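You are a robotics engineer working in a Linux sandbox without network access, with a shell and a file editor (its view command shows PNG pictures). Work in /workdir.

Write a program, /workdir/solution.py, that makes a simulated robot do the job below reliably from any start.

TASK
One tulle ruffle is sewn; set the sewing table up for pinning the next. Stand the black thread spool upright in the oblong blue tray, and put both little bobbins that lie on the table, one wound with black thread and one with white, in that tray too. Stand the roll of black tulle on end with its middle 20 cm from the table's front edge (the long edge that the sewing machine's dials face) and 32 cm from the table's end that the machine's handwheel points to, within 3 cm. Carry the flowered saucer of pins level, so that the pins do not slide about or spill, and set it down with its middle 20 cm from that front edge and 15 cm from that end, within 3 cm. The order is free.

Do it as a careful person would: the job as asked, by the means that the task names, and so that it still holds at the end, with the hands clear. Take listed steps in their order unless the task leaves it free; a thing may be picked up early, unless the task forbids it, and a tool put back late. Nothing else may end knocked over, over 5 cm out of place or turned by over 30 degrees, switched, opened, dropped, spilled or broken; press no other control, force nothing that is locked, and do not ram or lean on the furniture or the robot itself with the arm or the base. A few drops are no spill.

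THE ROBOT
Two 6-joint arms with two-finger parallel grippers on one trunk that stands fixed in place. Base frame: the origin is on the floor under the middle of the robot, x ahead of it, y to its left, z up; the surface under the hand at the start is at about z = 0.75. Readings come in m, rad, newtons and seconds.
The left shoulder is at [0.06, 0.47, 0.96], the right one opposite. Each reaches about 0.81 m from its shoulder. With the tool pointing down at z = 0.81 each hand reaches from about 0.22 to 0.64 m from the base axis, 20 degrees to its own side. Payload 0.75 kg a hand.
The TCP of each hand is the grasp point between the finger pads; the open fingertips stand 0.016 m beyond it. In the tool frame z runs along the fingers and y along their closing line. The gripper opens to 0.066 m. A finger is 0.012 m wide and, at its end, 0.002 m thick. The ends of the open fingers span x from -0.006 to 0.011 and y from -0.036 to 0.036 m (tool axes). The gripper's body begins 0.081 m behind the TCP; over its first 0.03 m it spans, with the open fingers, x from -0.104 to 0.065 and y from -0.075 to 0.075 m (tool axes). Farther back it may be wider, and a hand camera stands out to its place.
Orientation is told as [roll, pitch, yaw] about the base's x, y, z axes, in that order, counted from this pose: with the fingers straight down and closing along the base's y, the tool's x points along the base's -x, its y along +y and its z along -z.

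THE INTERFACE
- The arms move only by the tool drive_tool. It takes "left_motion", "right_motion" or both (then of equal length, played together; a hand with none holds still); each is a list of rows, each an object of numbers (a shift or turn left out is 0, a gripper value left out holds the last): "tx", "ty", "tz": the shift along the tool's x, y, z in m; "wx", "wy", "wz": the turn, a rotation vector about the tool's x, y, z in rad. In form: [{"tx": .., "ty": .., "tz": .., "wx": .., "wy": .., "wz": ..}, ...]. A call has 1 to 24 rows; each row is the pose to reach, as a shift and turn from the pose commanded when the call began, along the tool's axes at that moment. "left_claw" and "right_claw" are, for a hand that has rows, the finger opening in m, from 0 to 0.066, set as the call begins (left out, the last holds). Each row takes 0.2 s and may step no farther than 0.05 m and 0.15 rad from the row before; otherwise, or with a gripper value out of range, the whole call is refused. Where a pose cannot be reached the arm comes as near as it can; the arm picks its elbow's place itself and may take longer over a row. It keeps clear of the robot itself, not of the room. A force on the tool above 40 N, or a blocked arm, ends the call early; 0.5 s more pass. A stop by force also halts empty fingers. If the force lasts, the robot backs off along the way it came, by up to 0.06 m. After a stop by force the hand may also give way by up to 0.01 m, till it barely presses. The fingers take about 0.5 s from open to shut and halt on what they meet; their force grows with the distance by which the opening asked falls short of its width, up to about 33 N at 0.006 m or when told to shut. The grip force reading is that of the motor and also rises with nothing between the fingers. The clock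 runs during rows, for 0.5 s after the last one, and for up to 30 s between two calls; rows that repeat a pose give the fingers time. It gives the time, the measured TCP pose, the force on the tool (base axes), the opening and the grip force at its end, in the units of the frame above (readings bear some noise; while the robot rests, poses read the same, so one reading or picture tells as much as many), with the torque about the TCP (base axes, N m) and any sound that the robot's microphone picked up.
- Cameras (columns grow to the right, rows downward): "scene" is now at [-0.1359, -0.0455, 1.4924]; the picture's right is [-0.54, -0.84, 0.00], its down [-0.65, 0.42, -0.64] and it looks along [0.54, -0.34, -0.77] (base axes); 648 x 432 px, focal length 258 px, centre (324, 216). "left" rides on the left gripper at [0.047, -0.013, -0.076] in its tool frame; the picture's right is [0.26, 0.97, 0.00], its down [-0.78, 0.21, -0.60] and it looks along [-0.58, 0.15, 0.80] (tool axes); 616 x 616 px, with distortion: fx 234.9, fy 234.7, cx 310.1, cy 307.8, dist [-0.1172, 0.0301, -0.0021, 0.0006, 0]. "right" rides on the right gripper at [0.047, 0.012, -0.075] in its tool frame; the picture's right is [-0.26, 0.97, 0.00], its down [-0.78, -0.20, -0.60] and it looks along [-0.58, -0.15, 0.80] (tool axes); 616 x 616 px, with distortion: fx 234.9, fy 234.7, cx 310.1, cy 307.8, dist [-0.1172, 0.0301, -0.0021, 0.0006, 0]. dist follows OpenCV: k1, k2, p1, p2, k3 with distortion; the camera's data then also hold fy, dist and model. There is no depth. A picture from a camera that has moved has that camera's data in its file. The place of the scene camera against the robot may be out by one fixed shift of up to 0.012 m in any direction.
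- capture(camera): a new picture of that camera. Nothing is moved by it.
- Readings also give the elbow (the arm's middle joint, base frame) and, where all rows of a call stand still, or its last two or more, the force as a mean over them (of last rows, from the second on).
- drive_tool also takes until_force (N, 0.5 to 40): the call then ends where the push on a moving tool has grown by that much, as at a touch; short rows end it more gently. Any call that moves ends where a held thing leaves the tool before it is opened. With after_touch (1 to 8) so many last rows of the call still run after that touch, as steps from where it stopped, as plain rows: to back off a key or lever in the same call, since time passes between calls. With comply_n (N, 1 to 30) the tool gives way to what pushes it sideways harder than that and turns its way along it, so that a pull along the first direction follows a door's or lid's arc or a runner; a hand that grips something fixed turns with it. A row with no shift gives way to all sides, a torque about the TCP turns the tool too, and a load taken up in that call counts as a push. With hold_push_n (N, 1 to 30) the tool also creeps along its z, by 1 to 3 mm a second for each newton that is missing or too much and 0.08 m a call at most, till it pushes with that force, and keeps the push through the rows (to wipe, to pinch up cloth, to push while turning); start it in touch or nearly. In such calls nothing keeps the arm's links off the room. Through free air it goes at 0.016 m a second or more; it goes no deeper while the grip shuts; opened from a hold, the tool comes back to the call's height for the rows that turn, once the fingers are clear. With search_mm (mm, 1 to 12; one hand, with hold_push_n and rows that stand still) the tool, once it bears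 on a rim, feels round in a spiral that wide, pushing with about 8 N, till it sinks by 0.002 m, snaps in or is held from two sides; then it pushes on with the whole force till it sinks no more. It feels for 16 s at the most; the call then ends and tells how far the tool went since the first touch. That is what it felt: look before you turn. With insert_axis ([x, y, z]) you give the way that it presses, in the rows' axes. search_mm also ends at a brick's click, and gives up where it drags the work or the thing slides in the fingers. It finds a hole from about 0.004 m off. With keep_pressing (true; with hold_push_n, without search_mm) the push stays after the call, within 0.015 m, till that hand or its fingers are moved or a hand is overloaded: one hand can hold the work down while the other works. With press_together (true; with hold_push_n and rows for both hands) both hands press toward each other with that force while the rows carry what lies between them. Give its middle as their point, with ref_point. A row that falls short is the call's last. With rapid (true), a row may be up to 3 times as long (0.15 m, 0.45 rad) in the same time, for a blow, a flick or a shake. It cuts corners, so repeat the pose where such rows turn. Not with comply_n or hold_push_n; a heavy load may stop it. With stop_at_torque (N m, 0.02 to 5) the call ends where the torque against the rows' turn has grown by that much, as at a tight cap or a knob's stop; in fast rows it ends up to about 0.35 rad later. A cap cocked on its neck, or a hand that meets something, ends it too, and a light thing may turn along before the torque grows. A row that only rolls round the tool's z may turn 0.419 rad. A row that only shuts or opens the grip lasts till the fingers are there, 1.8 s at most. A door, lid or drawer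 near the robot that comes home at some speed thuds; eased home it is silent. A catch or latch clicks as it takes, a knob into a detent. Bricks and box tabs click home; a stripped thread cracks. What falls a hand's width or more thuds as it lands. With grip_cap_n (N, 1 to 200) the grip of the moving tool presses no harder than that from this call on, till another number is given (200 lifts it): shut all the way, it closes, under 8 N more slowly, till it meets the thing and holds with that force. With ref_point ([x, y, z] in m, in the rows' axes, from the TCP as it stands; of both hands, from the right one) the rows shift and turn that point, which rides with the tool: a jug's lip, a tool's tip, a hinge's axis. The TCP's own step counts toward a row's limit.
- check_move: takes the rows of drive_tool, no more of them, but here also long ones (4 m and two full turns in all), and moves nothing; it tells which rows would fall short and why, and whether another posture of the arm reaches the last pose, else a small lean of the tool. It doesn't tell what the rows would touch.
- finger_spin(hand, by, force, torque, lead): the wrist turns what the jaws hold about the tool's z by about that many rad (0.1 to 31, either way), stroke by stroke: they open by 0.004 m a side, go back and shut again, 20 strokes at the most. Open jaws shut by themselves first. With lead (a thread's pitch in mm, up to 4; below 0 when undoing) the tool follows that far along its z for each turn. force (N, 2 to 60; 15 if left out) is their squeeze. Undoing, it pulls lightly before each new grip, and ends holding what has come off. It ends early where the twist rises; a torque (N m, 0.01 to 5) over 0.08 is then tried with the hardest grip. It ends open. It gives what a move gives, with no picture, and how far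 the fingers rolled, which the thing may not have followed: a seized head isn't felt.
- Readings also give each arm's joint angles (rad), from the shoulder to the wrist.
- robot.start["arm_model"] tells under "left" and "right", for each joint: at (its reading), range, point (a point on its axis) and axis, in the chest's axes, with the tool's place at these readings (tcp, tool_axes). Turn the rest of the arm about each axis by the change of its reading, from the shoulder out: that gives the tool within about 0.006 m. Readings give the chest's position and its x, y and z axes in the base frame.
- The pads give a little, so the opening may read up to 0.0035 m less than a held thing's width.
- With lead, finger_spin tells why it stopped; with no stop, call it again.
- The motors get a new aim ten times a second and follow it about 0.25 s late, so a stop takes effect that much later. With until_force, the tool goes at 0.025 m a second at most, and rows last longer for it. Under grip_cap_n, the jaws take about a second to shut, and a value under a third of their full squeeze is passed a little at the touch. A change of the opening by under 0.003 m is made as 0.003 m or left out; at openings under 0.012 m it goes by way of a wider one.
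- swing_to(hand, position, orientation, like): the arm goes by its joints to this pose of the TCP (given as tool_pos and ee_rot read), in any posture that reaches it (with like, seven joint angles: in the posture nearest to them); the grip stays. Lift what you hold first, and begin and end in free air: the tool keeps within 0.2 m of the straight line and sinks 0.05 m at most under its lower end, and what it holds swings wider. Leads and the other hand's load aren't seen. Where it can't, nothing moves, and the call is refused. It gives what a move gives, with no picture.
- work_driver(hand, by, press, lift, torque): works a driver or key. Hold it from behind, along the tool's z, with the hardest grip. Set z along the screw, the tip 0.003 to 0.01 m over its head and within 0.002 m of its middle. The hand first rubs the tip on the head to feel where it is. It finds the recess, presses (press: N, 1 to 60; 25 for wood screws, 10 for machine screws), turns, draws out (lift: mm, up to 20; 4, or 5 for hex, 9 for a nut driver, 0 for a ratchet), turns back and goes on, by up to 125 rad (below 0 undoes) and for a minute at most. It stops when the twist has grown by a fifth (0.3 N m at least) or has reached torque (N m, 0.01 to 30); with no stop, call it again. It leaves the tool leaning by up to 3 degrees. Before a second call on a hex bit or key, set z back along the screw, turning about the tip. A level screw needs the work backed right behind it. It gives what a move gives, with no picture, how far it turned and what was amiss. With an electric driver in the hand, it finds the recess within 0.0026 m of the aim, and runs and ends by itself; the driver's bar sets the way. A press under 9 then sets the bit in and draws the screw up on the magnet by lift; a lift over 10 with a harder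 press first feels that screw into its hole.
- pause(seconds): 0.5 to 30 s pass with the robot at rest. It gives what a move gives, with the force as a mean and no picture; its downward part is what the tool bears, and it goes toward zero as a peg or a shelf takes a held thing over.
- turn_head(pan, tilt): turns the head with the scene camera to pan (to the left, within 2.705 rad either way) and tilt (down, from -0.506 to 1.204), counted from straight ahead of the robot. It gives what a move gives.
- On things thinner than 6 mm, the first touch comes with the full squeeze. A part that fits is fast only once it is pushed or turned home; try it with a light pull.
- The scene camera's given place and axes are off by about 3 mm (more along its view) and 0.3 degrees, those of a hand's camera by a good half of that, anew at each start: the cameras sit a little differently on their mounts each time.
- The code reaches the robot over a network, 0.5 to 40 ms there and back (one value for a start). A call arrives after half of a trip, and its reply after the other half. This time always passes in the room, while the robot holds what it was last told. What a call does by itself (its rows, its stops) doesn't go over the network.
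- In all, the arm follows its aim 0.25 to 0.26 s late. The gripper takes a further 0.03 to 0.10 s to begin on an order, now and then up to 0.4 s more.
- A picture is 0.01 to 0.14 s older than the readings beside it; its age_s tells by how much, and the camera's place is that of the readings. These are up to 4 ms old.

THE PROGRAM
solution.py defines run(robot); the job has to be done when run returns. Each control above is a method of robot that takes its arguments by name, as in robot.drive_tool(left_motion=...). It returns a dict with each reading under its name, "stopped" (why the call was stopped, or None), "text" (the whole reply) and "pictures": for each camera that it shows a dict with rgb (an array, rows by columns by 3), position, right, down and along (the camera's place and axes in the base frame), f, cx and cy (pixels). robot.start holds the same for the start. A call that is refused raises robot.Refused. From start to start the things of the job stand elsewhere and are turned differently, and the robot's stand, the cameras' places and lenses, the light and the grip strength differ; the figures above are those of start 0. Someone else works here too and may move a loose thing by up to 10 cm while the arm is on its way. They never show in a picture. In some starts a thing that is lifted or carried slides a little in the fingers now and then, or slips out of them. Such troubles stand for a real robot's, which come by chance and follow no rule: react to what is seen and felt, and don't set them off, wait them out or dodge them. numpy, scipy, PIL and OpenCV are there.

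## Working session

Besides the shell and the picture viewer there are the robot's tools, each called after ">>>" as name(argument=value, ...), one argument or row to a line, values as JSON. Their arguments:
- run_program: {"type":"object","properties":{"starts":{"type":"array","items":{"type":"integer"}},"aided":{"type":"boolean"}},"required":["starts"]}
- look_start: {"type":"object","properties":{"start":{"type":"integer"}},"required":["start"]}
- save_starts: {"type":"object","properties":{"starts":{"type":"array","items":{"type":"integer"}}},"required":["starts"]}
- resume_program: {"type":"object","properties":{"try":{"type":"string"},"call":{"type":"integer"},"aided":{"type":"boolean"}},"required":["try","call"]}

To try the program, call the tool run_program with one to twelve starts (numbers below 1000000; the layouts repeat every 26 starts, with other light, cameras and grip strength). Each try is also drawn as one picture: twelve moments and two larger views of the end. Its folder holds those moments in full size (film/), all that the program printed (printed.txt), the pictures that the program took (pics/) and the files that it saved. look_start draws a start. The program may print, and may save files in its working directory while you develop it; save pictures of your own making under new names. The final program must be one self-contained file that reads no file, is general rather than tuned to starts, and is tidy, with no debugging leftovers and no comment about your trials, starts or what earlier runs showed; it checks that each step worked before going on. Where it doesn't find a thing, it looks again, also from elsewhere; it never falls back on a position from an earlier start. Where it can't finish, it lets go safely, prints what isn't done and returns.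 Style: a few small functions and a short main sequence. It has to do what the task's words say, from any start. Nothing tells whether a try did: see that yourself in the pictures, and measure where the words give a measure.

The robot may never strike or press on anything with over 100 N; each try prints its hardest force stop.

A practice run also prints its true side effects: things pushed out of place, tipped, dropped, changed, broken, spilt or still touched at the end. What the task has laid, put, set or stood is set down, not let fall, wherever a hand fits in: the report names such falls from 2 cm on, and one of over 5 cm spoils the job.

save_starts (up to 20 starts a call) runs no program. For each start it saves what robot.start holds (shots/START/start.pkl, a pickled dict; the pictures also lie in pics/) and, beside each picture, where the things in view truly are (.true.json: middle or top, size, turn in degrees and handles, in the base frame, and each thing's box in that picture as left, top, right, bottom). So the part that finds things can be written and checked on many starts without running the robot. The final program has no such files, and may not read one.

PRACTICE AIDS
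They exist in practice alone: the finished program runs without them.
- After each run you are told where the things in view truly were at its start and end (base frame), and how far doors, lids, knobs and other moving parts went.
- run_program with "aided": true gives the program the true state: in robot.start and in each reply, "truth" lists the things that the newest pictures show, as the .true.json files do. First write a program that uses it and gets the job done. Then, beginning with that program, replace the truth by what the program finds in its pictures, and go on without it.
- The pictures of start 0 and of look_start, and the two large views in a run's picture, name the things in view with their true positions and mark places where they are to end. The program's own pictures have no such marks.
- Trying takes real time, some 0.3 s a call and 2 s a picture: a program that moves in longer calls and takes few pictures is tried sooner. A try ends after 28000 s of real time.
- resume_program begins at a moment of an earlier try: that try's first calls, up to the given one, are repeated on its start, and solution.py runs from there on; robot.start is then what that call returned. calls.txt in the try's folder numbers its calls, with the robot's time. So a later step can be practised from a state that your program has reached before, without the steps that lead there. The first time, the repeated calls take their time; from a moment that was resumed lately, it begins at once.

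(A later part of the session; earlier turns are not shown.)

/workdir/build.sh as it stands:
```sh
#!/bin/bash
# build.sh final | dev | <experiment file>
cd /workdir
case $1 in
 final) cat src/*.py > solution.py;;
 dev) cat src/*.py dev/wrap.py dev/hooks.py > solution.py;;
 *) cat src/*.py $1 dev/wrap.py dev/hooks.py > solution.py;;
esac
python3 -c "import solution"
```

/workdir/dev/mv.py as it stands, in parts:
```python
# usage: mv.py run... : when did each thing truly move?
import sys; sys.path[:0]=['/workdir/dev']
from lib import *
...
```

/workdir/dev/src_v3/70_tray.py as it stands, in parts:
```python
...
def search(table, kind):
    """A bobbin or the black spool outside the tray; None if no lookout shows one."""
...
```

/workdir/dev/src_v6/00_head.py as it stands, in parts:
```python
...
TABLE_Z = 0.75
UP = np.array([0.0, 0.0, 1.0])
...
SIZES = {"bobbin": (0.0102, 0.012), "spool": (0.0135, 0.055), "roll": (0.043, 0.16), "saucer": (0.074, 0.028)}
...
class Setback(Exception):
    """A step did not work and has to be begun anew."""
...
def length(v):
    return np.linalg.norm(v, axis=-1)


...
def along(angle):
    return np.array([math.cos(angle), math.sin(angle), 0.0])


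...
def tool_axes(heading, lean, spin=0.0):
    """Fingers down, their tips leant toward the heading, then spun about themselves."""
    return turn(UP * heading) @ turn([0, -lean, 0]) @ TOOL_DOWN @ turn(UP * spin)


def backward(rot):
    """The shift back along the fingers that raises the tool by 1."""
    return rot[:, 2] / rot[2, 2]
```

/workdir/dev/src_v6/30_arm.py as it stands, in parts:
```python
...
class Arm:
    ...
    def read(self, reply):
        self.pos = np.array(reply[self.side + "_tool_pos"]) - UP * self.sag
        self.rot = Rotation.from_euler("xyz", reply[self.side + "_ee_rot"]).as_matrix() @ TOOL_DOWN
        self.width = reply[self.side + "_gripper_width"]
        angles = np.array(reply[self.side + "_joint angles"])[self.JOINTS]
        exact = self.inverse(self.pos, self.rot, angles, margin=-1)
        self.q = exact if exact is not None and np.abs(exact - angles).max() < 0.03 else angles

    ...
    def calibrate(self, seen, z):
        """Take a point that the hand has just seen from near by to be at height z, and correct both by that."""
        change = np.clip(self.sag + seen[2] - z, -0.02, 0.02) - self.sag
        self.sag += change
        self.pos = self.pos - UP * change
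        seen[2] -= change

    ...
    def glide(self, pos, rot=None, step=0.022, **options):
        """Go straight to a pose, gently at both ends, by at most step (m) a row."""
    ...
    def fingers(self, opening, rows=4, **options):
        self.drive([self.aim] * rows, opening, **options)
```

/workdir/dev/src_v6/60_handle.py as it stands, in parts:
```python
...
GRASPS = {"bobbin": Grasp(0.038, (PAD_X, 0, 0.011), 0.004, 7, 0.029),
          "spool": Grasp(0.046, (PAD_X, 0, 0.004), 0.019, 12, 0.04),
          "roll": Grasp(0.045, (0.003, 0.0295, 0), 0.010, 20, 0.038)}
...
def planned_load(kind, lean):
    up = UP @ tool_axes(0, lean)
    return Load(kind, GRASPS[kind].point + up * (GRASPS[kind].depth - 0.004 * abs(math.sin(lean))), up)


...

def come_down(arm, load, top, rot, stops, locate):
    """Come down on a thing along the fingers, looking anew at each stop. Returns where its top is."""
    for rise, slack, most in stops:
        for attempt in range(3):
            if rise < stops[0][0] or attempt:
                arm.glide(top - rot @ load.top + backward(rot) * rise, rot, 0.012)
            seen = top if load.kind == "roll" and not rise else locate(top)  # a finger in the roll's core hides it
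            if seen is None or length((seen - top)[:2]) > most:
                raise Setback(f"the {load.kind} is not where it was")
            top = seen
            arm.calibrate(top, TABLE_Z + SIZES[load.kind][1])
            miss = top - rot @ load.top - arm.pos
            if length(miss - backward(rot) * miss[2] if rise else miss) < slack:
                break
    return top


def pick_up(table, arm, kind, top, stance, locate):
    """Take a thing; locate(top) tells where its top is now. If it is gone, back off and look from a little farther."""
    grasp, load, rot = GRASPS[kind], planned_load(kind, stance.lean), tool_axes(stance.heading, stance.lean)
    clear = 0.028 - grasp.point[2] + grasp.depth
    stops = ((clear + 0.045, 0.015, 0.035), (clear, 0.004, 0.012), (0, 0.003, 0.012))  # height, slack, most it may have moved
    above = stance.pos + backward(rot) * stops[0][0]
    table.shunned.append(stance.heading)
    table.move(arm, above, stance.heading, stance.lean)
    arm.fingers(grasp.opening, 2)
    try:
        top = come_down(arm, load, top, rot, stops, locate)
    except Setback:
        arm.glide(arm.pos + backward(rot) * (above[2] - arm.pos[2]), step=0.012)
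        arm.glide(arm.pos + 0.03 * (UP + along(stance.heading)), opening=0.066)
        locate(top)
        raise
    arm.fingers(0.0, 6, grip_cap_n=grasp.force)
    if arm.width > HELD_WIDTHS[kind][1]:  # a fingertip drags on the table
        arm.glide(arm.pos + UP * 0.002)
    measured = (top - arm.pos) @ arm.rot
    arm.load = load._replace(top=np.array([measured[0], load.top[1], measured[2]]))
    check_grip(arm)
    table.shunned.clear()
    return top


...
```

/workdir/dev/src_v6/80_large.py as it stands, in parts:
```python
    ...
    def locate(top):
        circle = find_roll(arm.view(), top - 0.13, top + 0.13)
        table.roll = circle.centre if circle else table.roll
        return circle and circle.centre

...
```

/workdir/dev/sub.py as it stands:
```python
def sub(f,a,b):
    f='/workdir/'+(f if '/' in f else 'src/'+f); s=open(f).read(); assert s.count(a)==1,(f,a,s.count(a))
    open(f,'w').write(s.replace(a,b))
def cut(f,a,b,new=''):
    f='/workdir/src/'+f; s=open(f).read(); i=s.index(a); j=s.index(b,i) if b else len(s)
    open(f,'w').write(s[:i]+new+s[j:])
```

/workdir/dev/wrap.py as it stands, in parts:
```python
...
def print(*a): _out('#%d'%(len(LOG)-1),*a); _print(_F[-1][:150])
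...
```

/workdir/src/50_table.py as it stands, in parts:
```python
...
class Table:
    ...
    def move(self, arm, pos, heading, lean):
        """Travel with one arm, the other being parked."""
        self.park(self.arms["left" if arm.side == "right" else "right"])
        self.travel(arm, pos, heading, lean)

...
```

```bash
cd /workdir; python3 - <<'EOF'
import sys; sys.path[:0]=['/workdir/dev']
from sub import *
s=open('src/60_handle.py').read()
a=s.index('def come_down('); b=s.index('    arm.fingers(0.0, 6, grip_cap_n=grasp.force)')
new='''def confirm(arm, kind, seen, expected, within):
    """Check that a thing's top is seen about where it was, and set the hand's height by it."""
    if seen is None or length((seen - expected)[:2]) > within:
        raise Setback(f"the {kind} is not where it was")
    arm.calibrate(seen, TABLE_Z + SIZES[kind][1])
    return seen


def look_aside(arm, heading, top, locate):
    """Look from a little farther off, where more is in view and the lamp's glare falls elsewhere."""
    arm.glide(arm.pos + 0.03 * (UP + along(heading)), opening=0.066)
    return locate(top)


def come_down(arm, load, top, rot, clear, locate):
    """Come down along the fingers, centring them just clear of a thing and again round it. Returns where its top is."""
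    for rise, slack in ((clear, 0.004), (0, 0.003)):
        for _ in range(3):
            arm.glide(top - rot @ load.top + backward(rot) * rise, rot, 0.012)
            if rise or load.kind != "roll":  # a finger in the roll's core hides it
                top = confirm(arm, load.kind, locate(top), top, 0.012)
            miss = top - rot @ load.top - arm.pos
            if length(miss - backward(rot) * miss[2] if rise else miss) < slack:
                break
    return top


def pick_up(table, arm, kind, top, stance, locate):
    """Take a thing; locate(top) tells where its top is now. Returns where it was taken."""
    grasp, load, rot = GRASPS[kind], planned_load(kind, stance.lean), tool_axes(stance.heading, stance.lean)
    clear = 0.028 - grasp.point[2] + grasp.depth
    above = backward(rot) * (clear + 0.045)
    table.shunned.append(stance.heading)
    table.move(arm, stance.pos + above, stance.heading, stance.lean)
    arm.fingers(grasp.opening, 2)
    seen = locate(top)
    top = confirm(arm, kind, look_aside(arm, stance.heading, top, locate) if seen is None else seen, top, 0.035)
    if length(top - rot @ load.top + above - arm.pos) > 0.015 or seen is None:
        arm.glide(top - rot @ load.top + above, rot, 0.012, opening=grasp.opening)
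    try:
        top = come_down(arm, load, top, rot, clear, locate)
    except Setback:
        arm.glide(arm.pos + backward(rot) * (stance.pos[2] + above[2] - arm.pos[2]), step=0.012)
        look_aside(arm, stance.heading, top, locate)
        raise
'''
open('src/60_handle.py','w').write(s[:a]+new+s[b:])
EOF
cut -c1-200 runs/035_start175/trace.txt | grep -v follow_saucer | grep -v watch_saucer | head -120;  cut -c1-200 runs/035_start171/trace.txt | grep -E "roll|core|corner"
```

```text
#3-4 survey roll [ 570 -302  910]e[0 2 0] saucer [ 735 -273  778]e[3 5 0] tray [332  33 750]
#3-8 find_corner [ 128 -520  750] 0.0 e[8 0 0]
#10 look l tcp[310 220 951] tray None | b[369 -77 756]e[-11   4  -6] sK[260 114 808]e[-9  7  4] sY[301 252 809]e[-9  4  4] | in 
#12 look l tcp[302  60 950] tray [316  34 750]e[-12   8   0] | b[366 -73 763]e[-14   8   1] b[ 246 -168  767]e[-12  10   5] sK[263 112 812]e[-6  5  7] sY[304 247 813]e[-6 -1  9] | in 
#15 look r tcp[ 301 -165  949] tray None | b[ 271 -187  768]e[13 -9  6] | in 
#19 look l tcp[335  27 880] tray [323  34 750]e[-5  8  0] | sK[268 113 811]e[-1  6  6] | in 
#20-19 plan_transfer bobbin right h113 l16 c1.0 tot5.8 end[308  53 766]
#26 look r tcp[ 278 -204  837] tray None | b[ 260 -192  760]e[  2 -14  -2] b[391 -64 723]e[ 11  17 -39] | in 
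#28 look r tcp[ 262 -194  792] tray None |  | in 
#31 look r tcp[ 254 -180  865] tray None | b[380 -93 764]e[  0 -12   2] | in 
#31 Setback: the bobbin is not where it was
#36 look l tcp[342  28 878] tray [322  34 750]e[-6  8  0] | sK[268 113 811]e[-1  6  6] | in 
#37-36 plan_transfer bobbin right h50 l16 c0.9 tot5.6 end[306  52 766]
#42 look r tcp[ 369 -106  838] tray None | b[377 -85 766]e[-3 -4  4] | in 
#44 look r tcp[372 -89 790] tray None | b[375 -82 762]e[-5 -1  0] | in 
#46 look r tcp[373 -86 792] tray None | b[375 -82 762]e[-5 -1  0] | in 
#48 look r tcp[376 -80 771] tray None | b[374 -81 762]e[-6  0  0] | in 
#37-49 pick_up w0.0186 top[7 0 8] tcp[377 -79 772] sag1
#51-50 put_stance h75 c4.9 pos[307  56 775]
#54 look r tcp[308  57 800] tray [330  21 750]e[ 2 -5  0] |  | in 
#55-54 measure_load w0.0186 top[ 6 -1 10] e[-2 -2 -4]T1
#56-61 lower off[ 1  1 -4]
#63-62 measure_load w0.0186 top[ 6 -1 10] e[-3 -2 -4]
#68 look r tcp[331  25 883] tray [336  19 750]e[ 8 -7  0] |  | in b[13 15 15]
#70 look r tcp[300 -59 950] tray [343  15 750]e[ 15 -11   0] |  | in b[14 14 12]
#72 look r tcp[ 260 -120  950] tray None | b[ 272 -283  775]e[20 -8 13] sK[285  91 806]e[ 16 -16   1] | in 
#73-72 plan_transfer bobbin right h101 l16 c1.0 tot6.7 end[367  11 766]
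#73-72 plan_transfer bobbin right h41 l0 c0.0 tot0.3 end[300 -40 762]
#73-72 plan_transfer bobbin right h61 l8 c0.2 tot6.1 end[369   7 766]
#76 look r tcp[ 275 -300  835] tray None | b[ 251 -289  760]e[ -1 -14  -2] | in 
#78 look r tcp[ 254 -305  838] tray None | b[ 250 -289  762]e[ -2 -14   0] | in 
#80 look r tcp[ 252 -292  792] tray None | b[ 248 -284  763]e[-4 -9  1] | in 
#82 look r tcp[ 247 -290  790] tray None | b[ 248 -283  762]e[-4 -8  0] | in 
#84 look r tcp[ 249 -280  773] tray None | b[ 248 -282  763]e[-4 -7  1] | in 
#73-85 pick_up w0.0198 top[6 0 8] tcp[ 251 -278  771] sag1
#87-86 put_stance h72 c5.8 pos[371  22 775]
#91 look r tcp[371  24 800] tray [326  19 750]e[-2 -7  0] |  | in b[17 13 11]
#92-91 measure_load w0.0186 top[ 0  0 12] e[-3 -2 -3]T16
#92-91 put_stance h26 c3.3 pos[353  18 778]
#95 look r tcp[353  18 804] tray [328  27 750]e[0 1 0] |  | in b[13 16 15]
#96-95 measure_load w0.0186 top[-2 -1 13] e[-2  3  2]T19
#97-101 lower off[ 0  1 -1]
#103-102 measure_load w0.0186 top[-3 -1 10] e[-3  3  1]
#108 look r tcp[331  29 882] tray [338  20 750]e[ 8 -7  0] |  | in b[14 15 14] b[  4 -29  22]
#109-108 plan_transfer spool left h-23 l8 c0.3 tot4.8 end[306  18 809]
#113 look l tcp[276  94 879] tray [323  39 750]e[-7 12  0] | sK[267 116 807]e[-2  9  3] sY[307 254 808]e[-3  6  3] | in b[  6 -35  12] b[12 10 13]
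#115 look l tcp[261 117 879] tray [325  38 750]e[-5 11  0] | sK[266 116 804]e[-3  9  0] sY[305 254 806]e[-5  6  1] | in b[  8 -25  17]
#117 look l tcp[263 118 835] tray [330  38 750]e[ 0 11  0] | sK[269 116 804]e[0 9 0] | in b[  7 -33   9]
#119 look l tcp[268 118 833] tray [331  37 750]e[ 1 10  0] | sK[269 116 805]e[0 9 0] | in b[  8 -26  14]
#121 look l tcp[274 114 790] tray [322  39 750]e[-8 12  0] | sK[273 115 804]e[4 8 0] | in b[ 12 -11   1]
#123 look l tcp[278 112 792] tray [328  37 750]e[-2 10  0] | sK[272 115 805]e[3 8 0] | in 
#109-124 pick_up w0.0246 top[  6   0 -14] tcp[279 112 792] sag0
#126-125 put_stance h-70 c4.4 pos[298  27 796]
#129 look l tcp[299  25 820] tray [329  35 750]e[-1  8  0] |  | in b[  7 -33  14] b[13 13 16]
#130-129 measure_load w0.0246 top[  6  -1 -14] e[2 9 0]T2
#131-134 lower off[ 1 -2  1]
#136-135 measure_load w0.0246 top[  6  -1 -14] e[2 8 0]T2
#141 look l tcp[345  28 882] tray [324  34 750]e[-6  7  0] |  | in b[  6 -33  20] b[12 13 21] s[-14  27  64]
#142-145 survey roll [ 570 -302  910]e[0 2 0] saucer [ 734 -273  778]e[2 5 0] tray [324  34 750]
#146-145 plan_transfer roll right h-18 l8 c1.4 tot1.7 end[ 328 -200  910]
#149-148 find_roll [ 571 -308  912]e[ 1 -4  2] 0.94
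#151-150 find_roll [ 569 -304  910]e[-1  0  0] 0.69
#153-152 find_roll [ 569 -304  910]e[-1  0  0] 0.69
#146-154 pick_up w0.0246 top[  3  30 -10] tcp[ 564 -335  901] sag2
#156-155 put_stance h-3 c0.3 pos[ 330 -232  901]
#158-157 follow_core [ 325 -200  932]e[-4 -4 -1]T4 0.50
#158-157 measure_load w0.0237 top[  3  30 -10] e[-1 -4 -1]T4
#158-161 lower off[-1 -1  0]
#164-163 follow_core [ 326 -198  910]e[-4 -1 -1]T2 0.58
#166-165 follow_core [ 326 -199  910]e[-3 -2 -1]T2 0.64
#167-169 survey roll [ 330 -190  910]e[-2  5  0] saucer [ 733 -275  778]e[1 3 0] tray [324  34 750]
#170-170 survey roll [ 330 -190  910]e[-2  5  0] saucer [ 733 -275  778]e[1 3 0] tray [324  34 750]
#171-170 saucer_headings [45. 75.]
#175-174 find_saucer [ 711 -266  766]e[-21  12 -12] n[1.1 2.3] 1.00
#177-176 find_saucer [ 711 -265  778]e[-21  13   0] n[1.  2.3] 0.96
#183-182 saucer_headings [45. 90.]
#214-214 survey roll [ 330 -190  910]e[-2  5  0] saucer [ 333 -352  778]e[-2  5  0] tray [324  34 750]
#215-214 saucer_headings [75. 75.]
#219-218 find_saucer [ 303 -353  778]e[-32   4   0] n[3.4 0.9] 1.00
#221-220 find_saucer [ 303 -353  777]e[-32   4  -1] n[3.4 1.1] 0.94
#229-228 saucer_headings [75. 90.]
#260-260 survey roll [ 332 -190  910]e[0 5 0] saucer [ 327 -364  778]e[-2  5  0] tray [324  34 750]
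#263 look l tcp[343  28 877] tray [325  33 750]e[-5  6  0] |  | in b[  6 -32  19] b[12 14 20] s[-14  28  64]
#264-266 survey roll [ 330 -190  910]e[-2  5  0] saucer [ 327 -364  778]e[-2  5  0] tray [325  33 750]
#267-267 survey roll [ 330 -190  910]e[-2  5  0] saucer [ 327 -364  778]e[-2  5  0] tray [325  33 750]
#3-4 survey roll [ 538 -274  910]e[7 3 0] saucer [ 742 -342  778]e[11  3  0] tray [275  85 750]
#3-8 find_corner [ 168 -468  750] 0.0 e[-2  2  0]
#126-128 survey roll [ 538 -274  910]e[7 3 0] saucer [ 743 -342  778]e[12  3  0] tray [272  76 750]
#129-128 plan_transfer roll right h-14 l8 c0.5 tot0.7 end[ 368 -148  910]
#132-131 find_roll [ 534 -286  910]e[ 3 -9  0] 1.00
#134-133 find_roll [ 534 -282  909]e[ 3 -5 -1] 0.67
#139-138 follow_core [ 367 -156  932]e[  8 -12  -1]T5 0.50
#146-145 follow_core [ 363 -154  906]e[  6 -12  -5]T3 0.53
#148-147 follow_core [ 361 -152  909]e[  6 -10  -2]T3 0.61
#149-151 survey roll [ 362 -134  910]e[6 5 0] saucer [ 742 -342  778]e[11  3  0] tray [272  76 750]
#152-151 plan_transfer roll right h48 l0 c0.0 tot0.0 end[ 368 -148  910]
#155-154 find_roll [ 364 -151  910]e[  8 -12   0] 0.94
#157-156 find_roll [ 364 -150  909]e[  8 -11  -1] 0.92
#159-158 find_roll [ 363 -148  910]e[ 7 -9  0] 0.78
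#164-163 follow_core [ 373 -162  931]e[ 9 -7  1]T3 0.67
#170-169 follow_core [ 364 -157  911]e[ 8 -6  1]T1 0.58
#172-171 follow_core [ 363 -169  928]e[  8 -17  18] 0.42
#176-175 follow_core [ 363 -160  911]e[ 7 -7  1] 0.67
#177-179 survey roll [ 360 -148  910]e[5 5 0] saucer [ 742 -342  778]e[11  3  0] tray [272  76 750]
#180-180 survey roll [ 360 -148  910]e[5 5 0] saucer [ 742 -342  778]e[11  3  0] tray [272  76 750]
#198-198 watch_saucer w0.0020 c[ 3 40 53] roll -1.9 pitch 32.8 z786 true[(0.775, 2)]
#200-200 watch_saucer w0.0020 c[ 3 40 54] roll -1.9 pitch 33.1 z789 true[(0.779, 1)]
#202-202 watch_saucer w0.0020 c[ 3 40 53] roll -1.9 pitch 32.8 z791 true[(0.776, 2)]
#204-204 watch_saucer w0.0020 c[ 4 40 61] roll -2.4 pitch 33.6 z792 true[(0.772, 2)]
#206-206 watch_saucer w0.0020 c[ 5 40 62] roll -2.0 pitch 33.9 z797 true[(0.773, 3)]
#208-208 watch_saucer w0.0020 c[ 4 40 60] roll -2.1 pitch 34.3 z795 true[(0.768, 6)]
#210-210 watch_saucer w0.0020 c[ 5 41 60] roll -2.0 pitch 35.5 z794 true[(0.767, 6)]
#212-212 watch_saucer w0.0023 c[ 4 43 59] roll -2.8 pitch 38.1 z791 true[(0.766, 4)]
#220-220 survey roll [ 360 -148  910]e[5 5 0] saucer [ 369 -319  778]e[6 3 0] tray [272  76 750]
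#223-224 survey roll [ 360 -148  910]e[5 5 0] saucer [ 369 -319  778]e[6 3 0] tray [273  76 750]
#225-225 survey roll [ 360 -148  910]e[5 5 0] saucer [ 369 -319  778]e[6 3 0] tray [273  76 750]
```

```bash
cd /workdir; python3 - <<'EOF'
import glob,re,numpy as np
R=[];S=[]
def vec(s): return np.array(list(map(int,s.split())))[:2]
for f in sorted(glob.glob('runs/0[23][2-5]_start*/trace.txt')):
    L=open(f).read().split('\n')
    c=[l for l in L if 'find_corner' in l]; s=[l for l in L if ' survey ' in l]
    if not c or not s: continue
    try:
        ce=vec(re.search(r'e\[(.*?)\]',c[0].split('find_corner')[1]).group(1))
        m=re.findall(r'e\[(.*?)\]',s[-1].split('survey')[1])
        r,sa=vec(m[0])-ce,vec(m[1])-ce
    except Exception as e: continue
    if np.abs(r).max()<50: R.append(r); S.append(sa)
for A in (np.array(R),np.array(S)):
    n=np.linalg.norm(A,axis=1); print(len(A),A.mean(0),A.std(0),np.sort(n)[-6:])
EOF
```

```text
60 [-1.75  3.05] [4.09725518 2.24666419] [ 8.06225775  8.54400375 11.18033989 11.18033989 13.03840481 14.56021978]
60 [-1.68333333  2.03333333] [4.43280072 1.67298801] [ 9.21954446  9.21954446 10.63014581 11.18033989 11.40175425 15.13274595]
```

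```bash
cd /workdir; ./build.sh dev; python3 -m pyflakes solution.py 2>/dev/null | head; python3 -c "import ast;ast.parse(open('/workdir/solution.py').read())"
```

```text
(no output)
```

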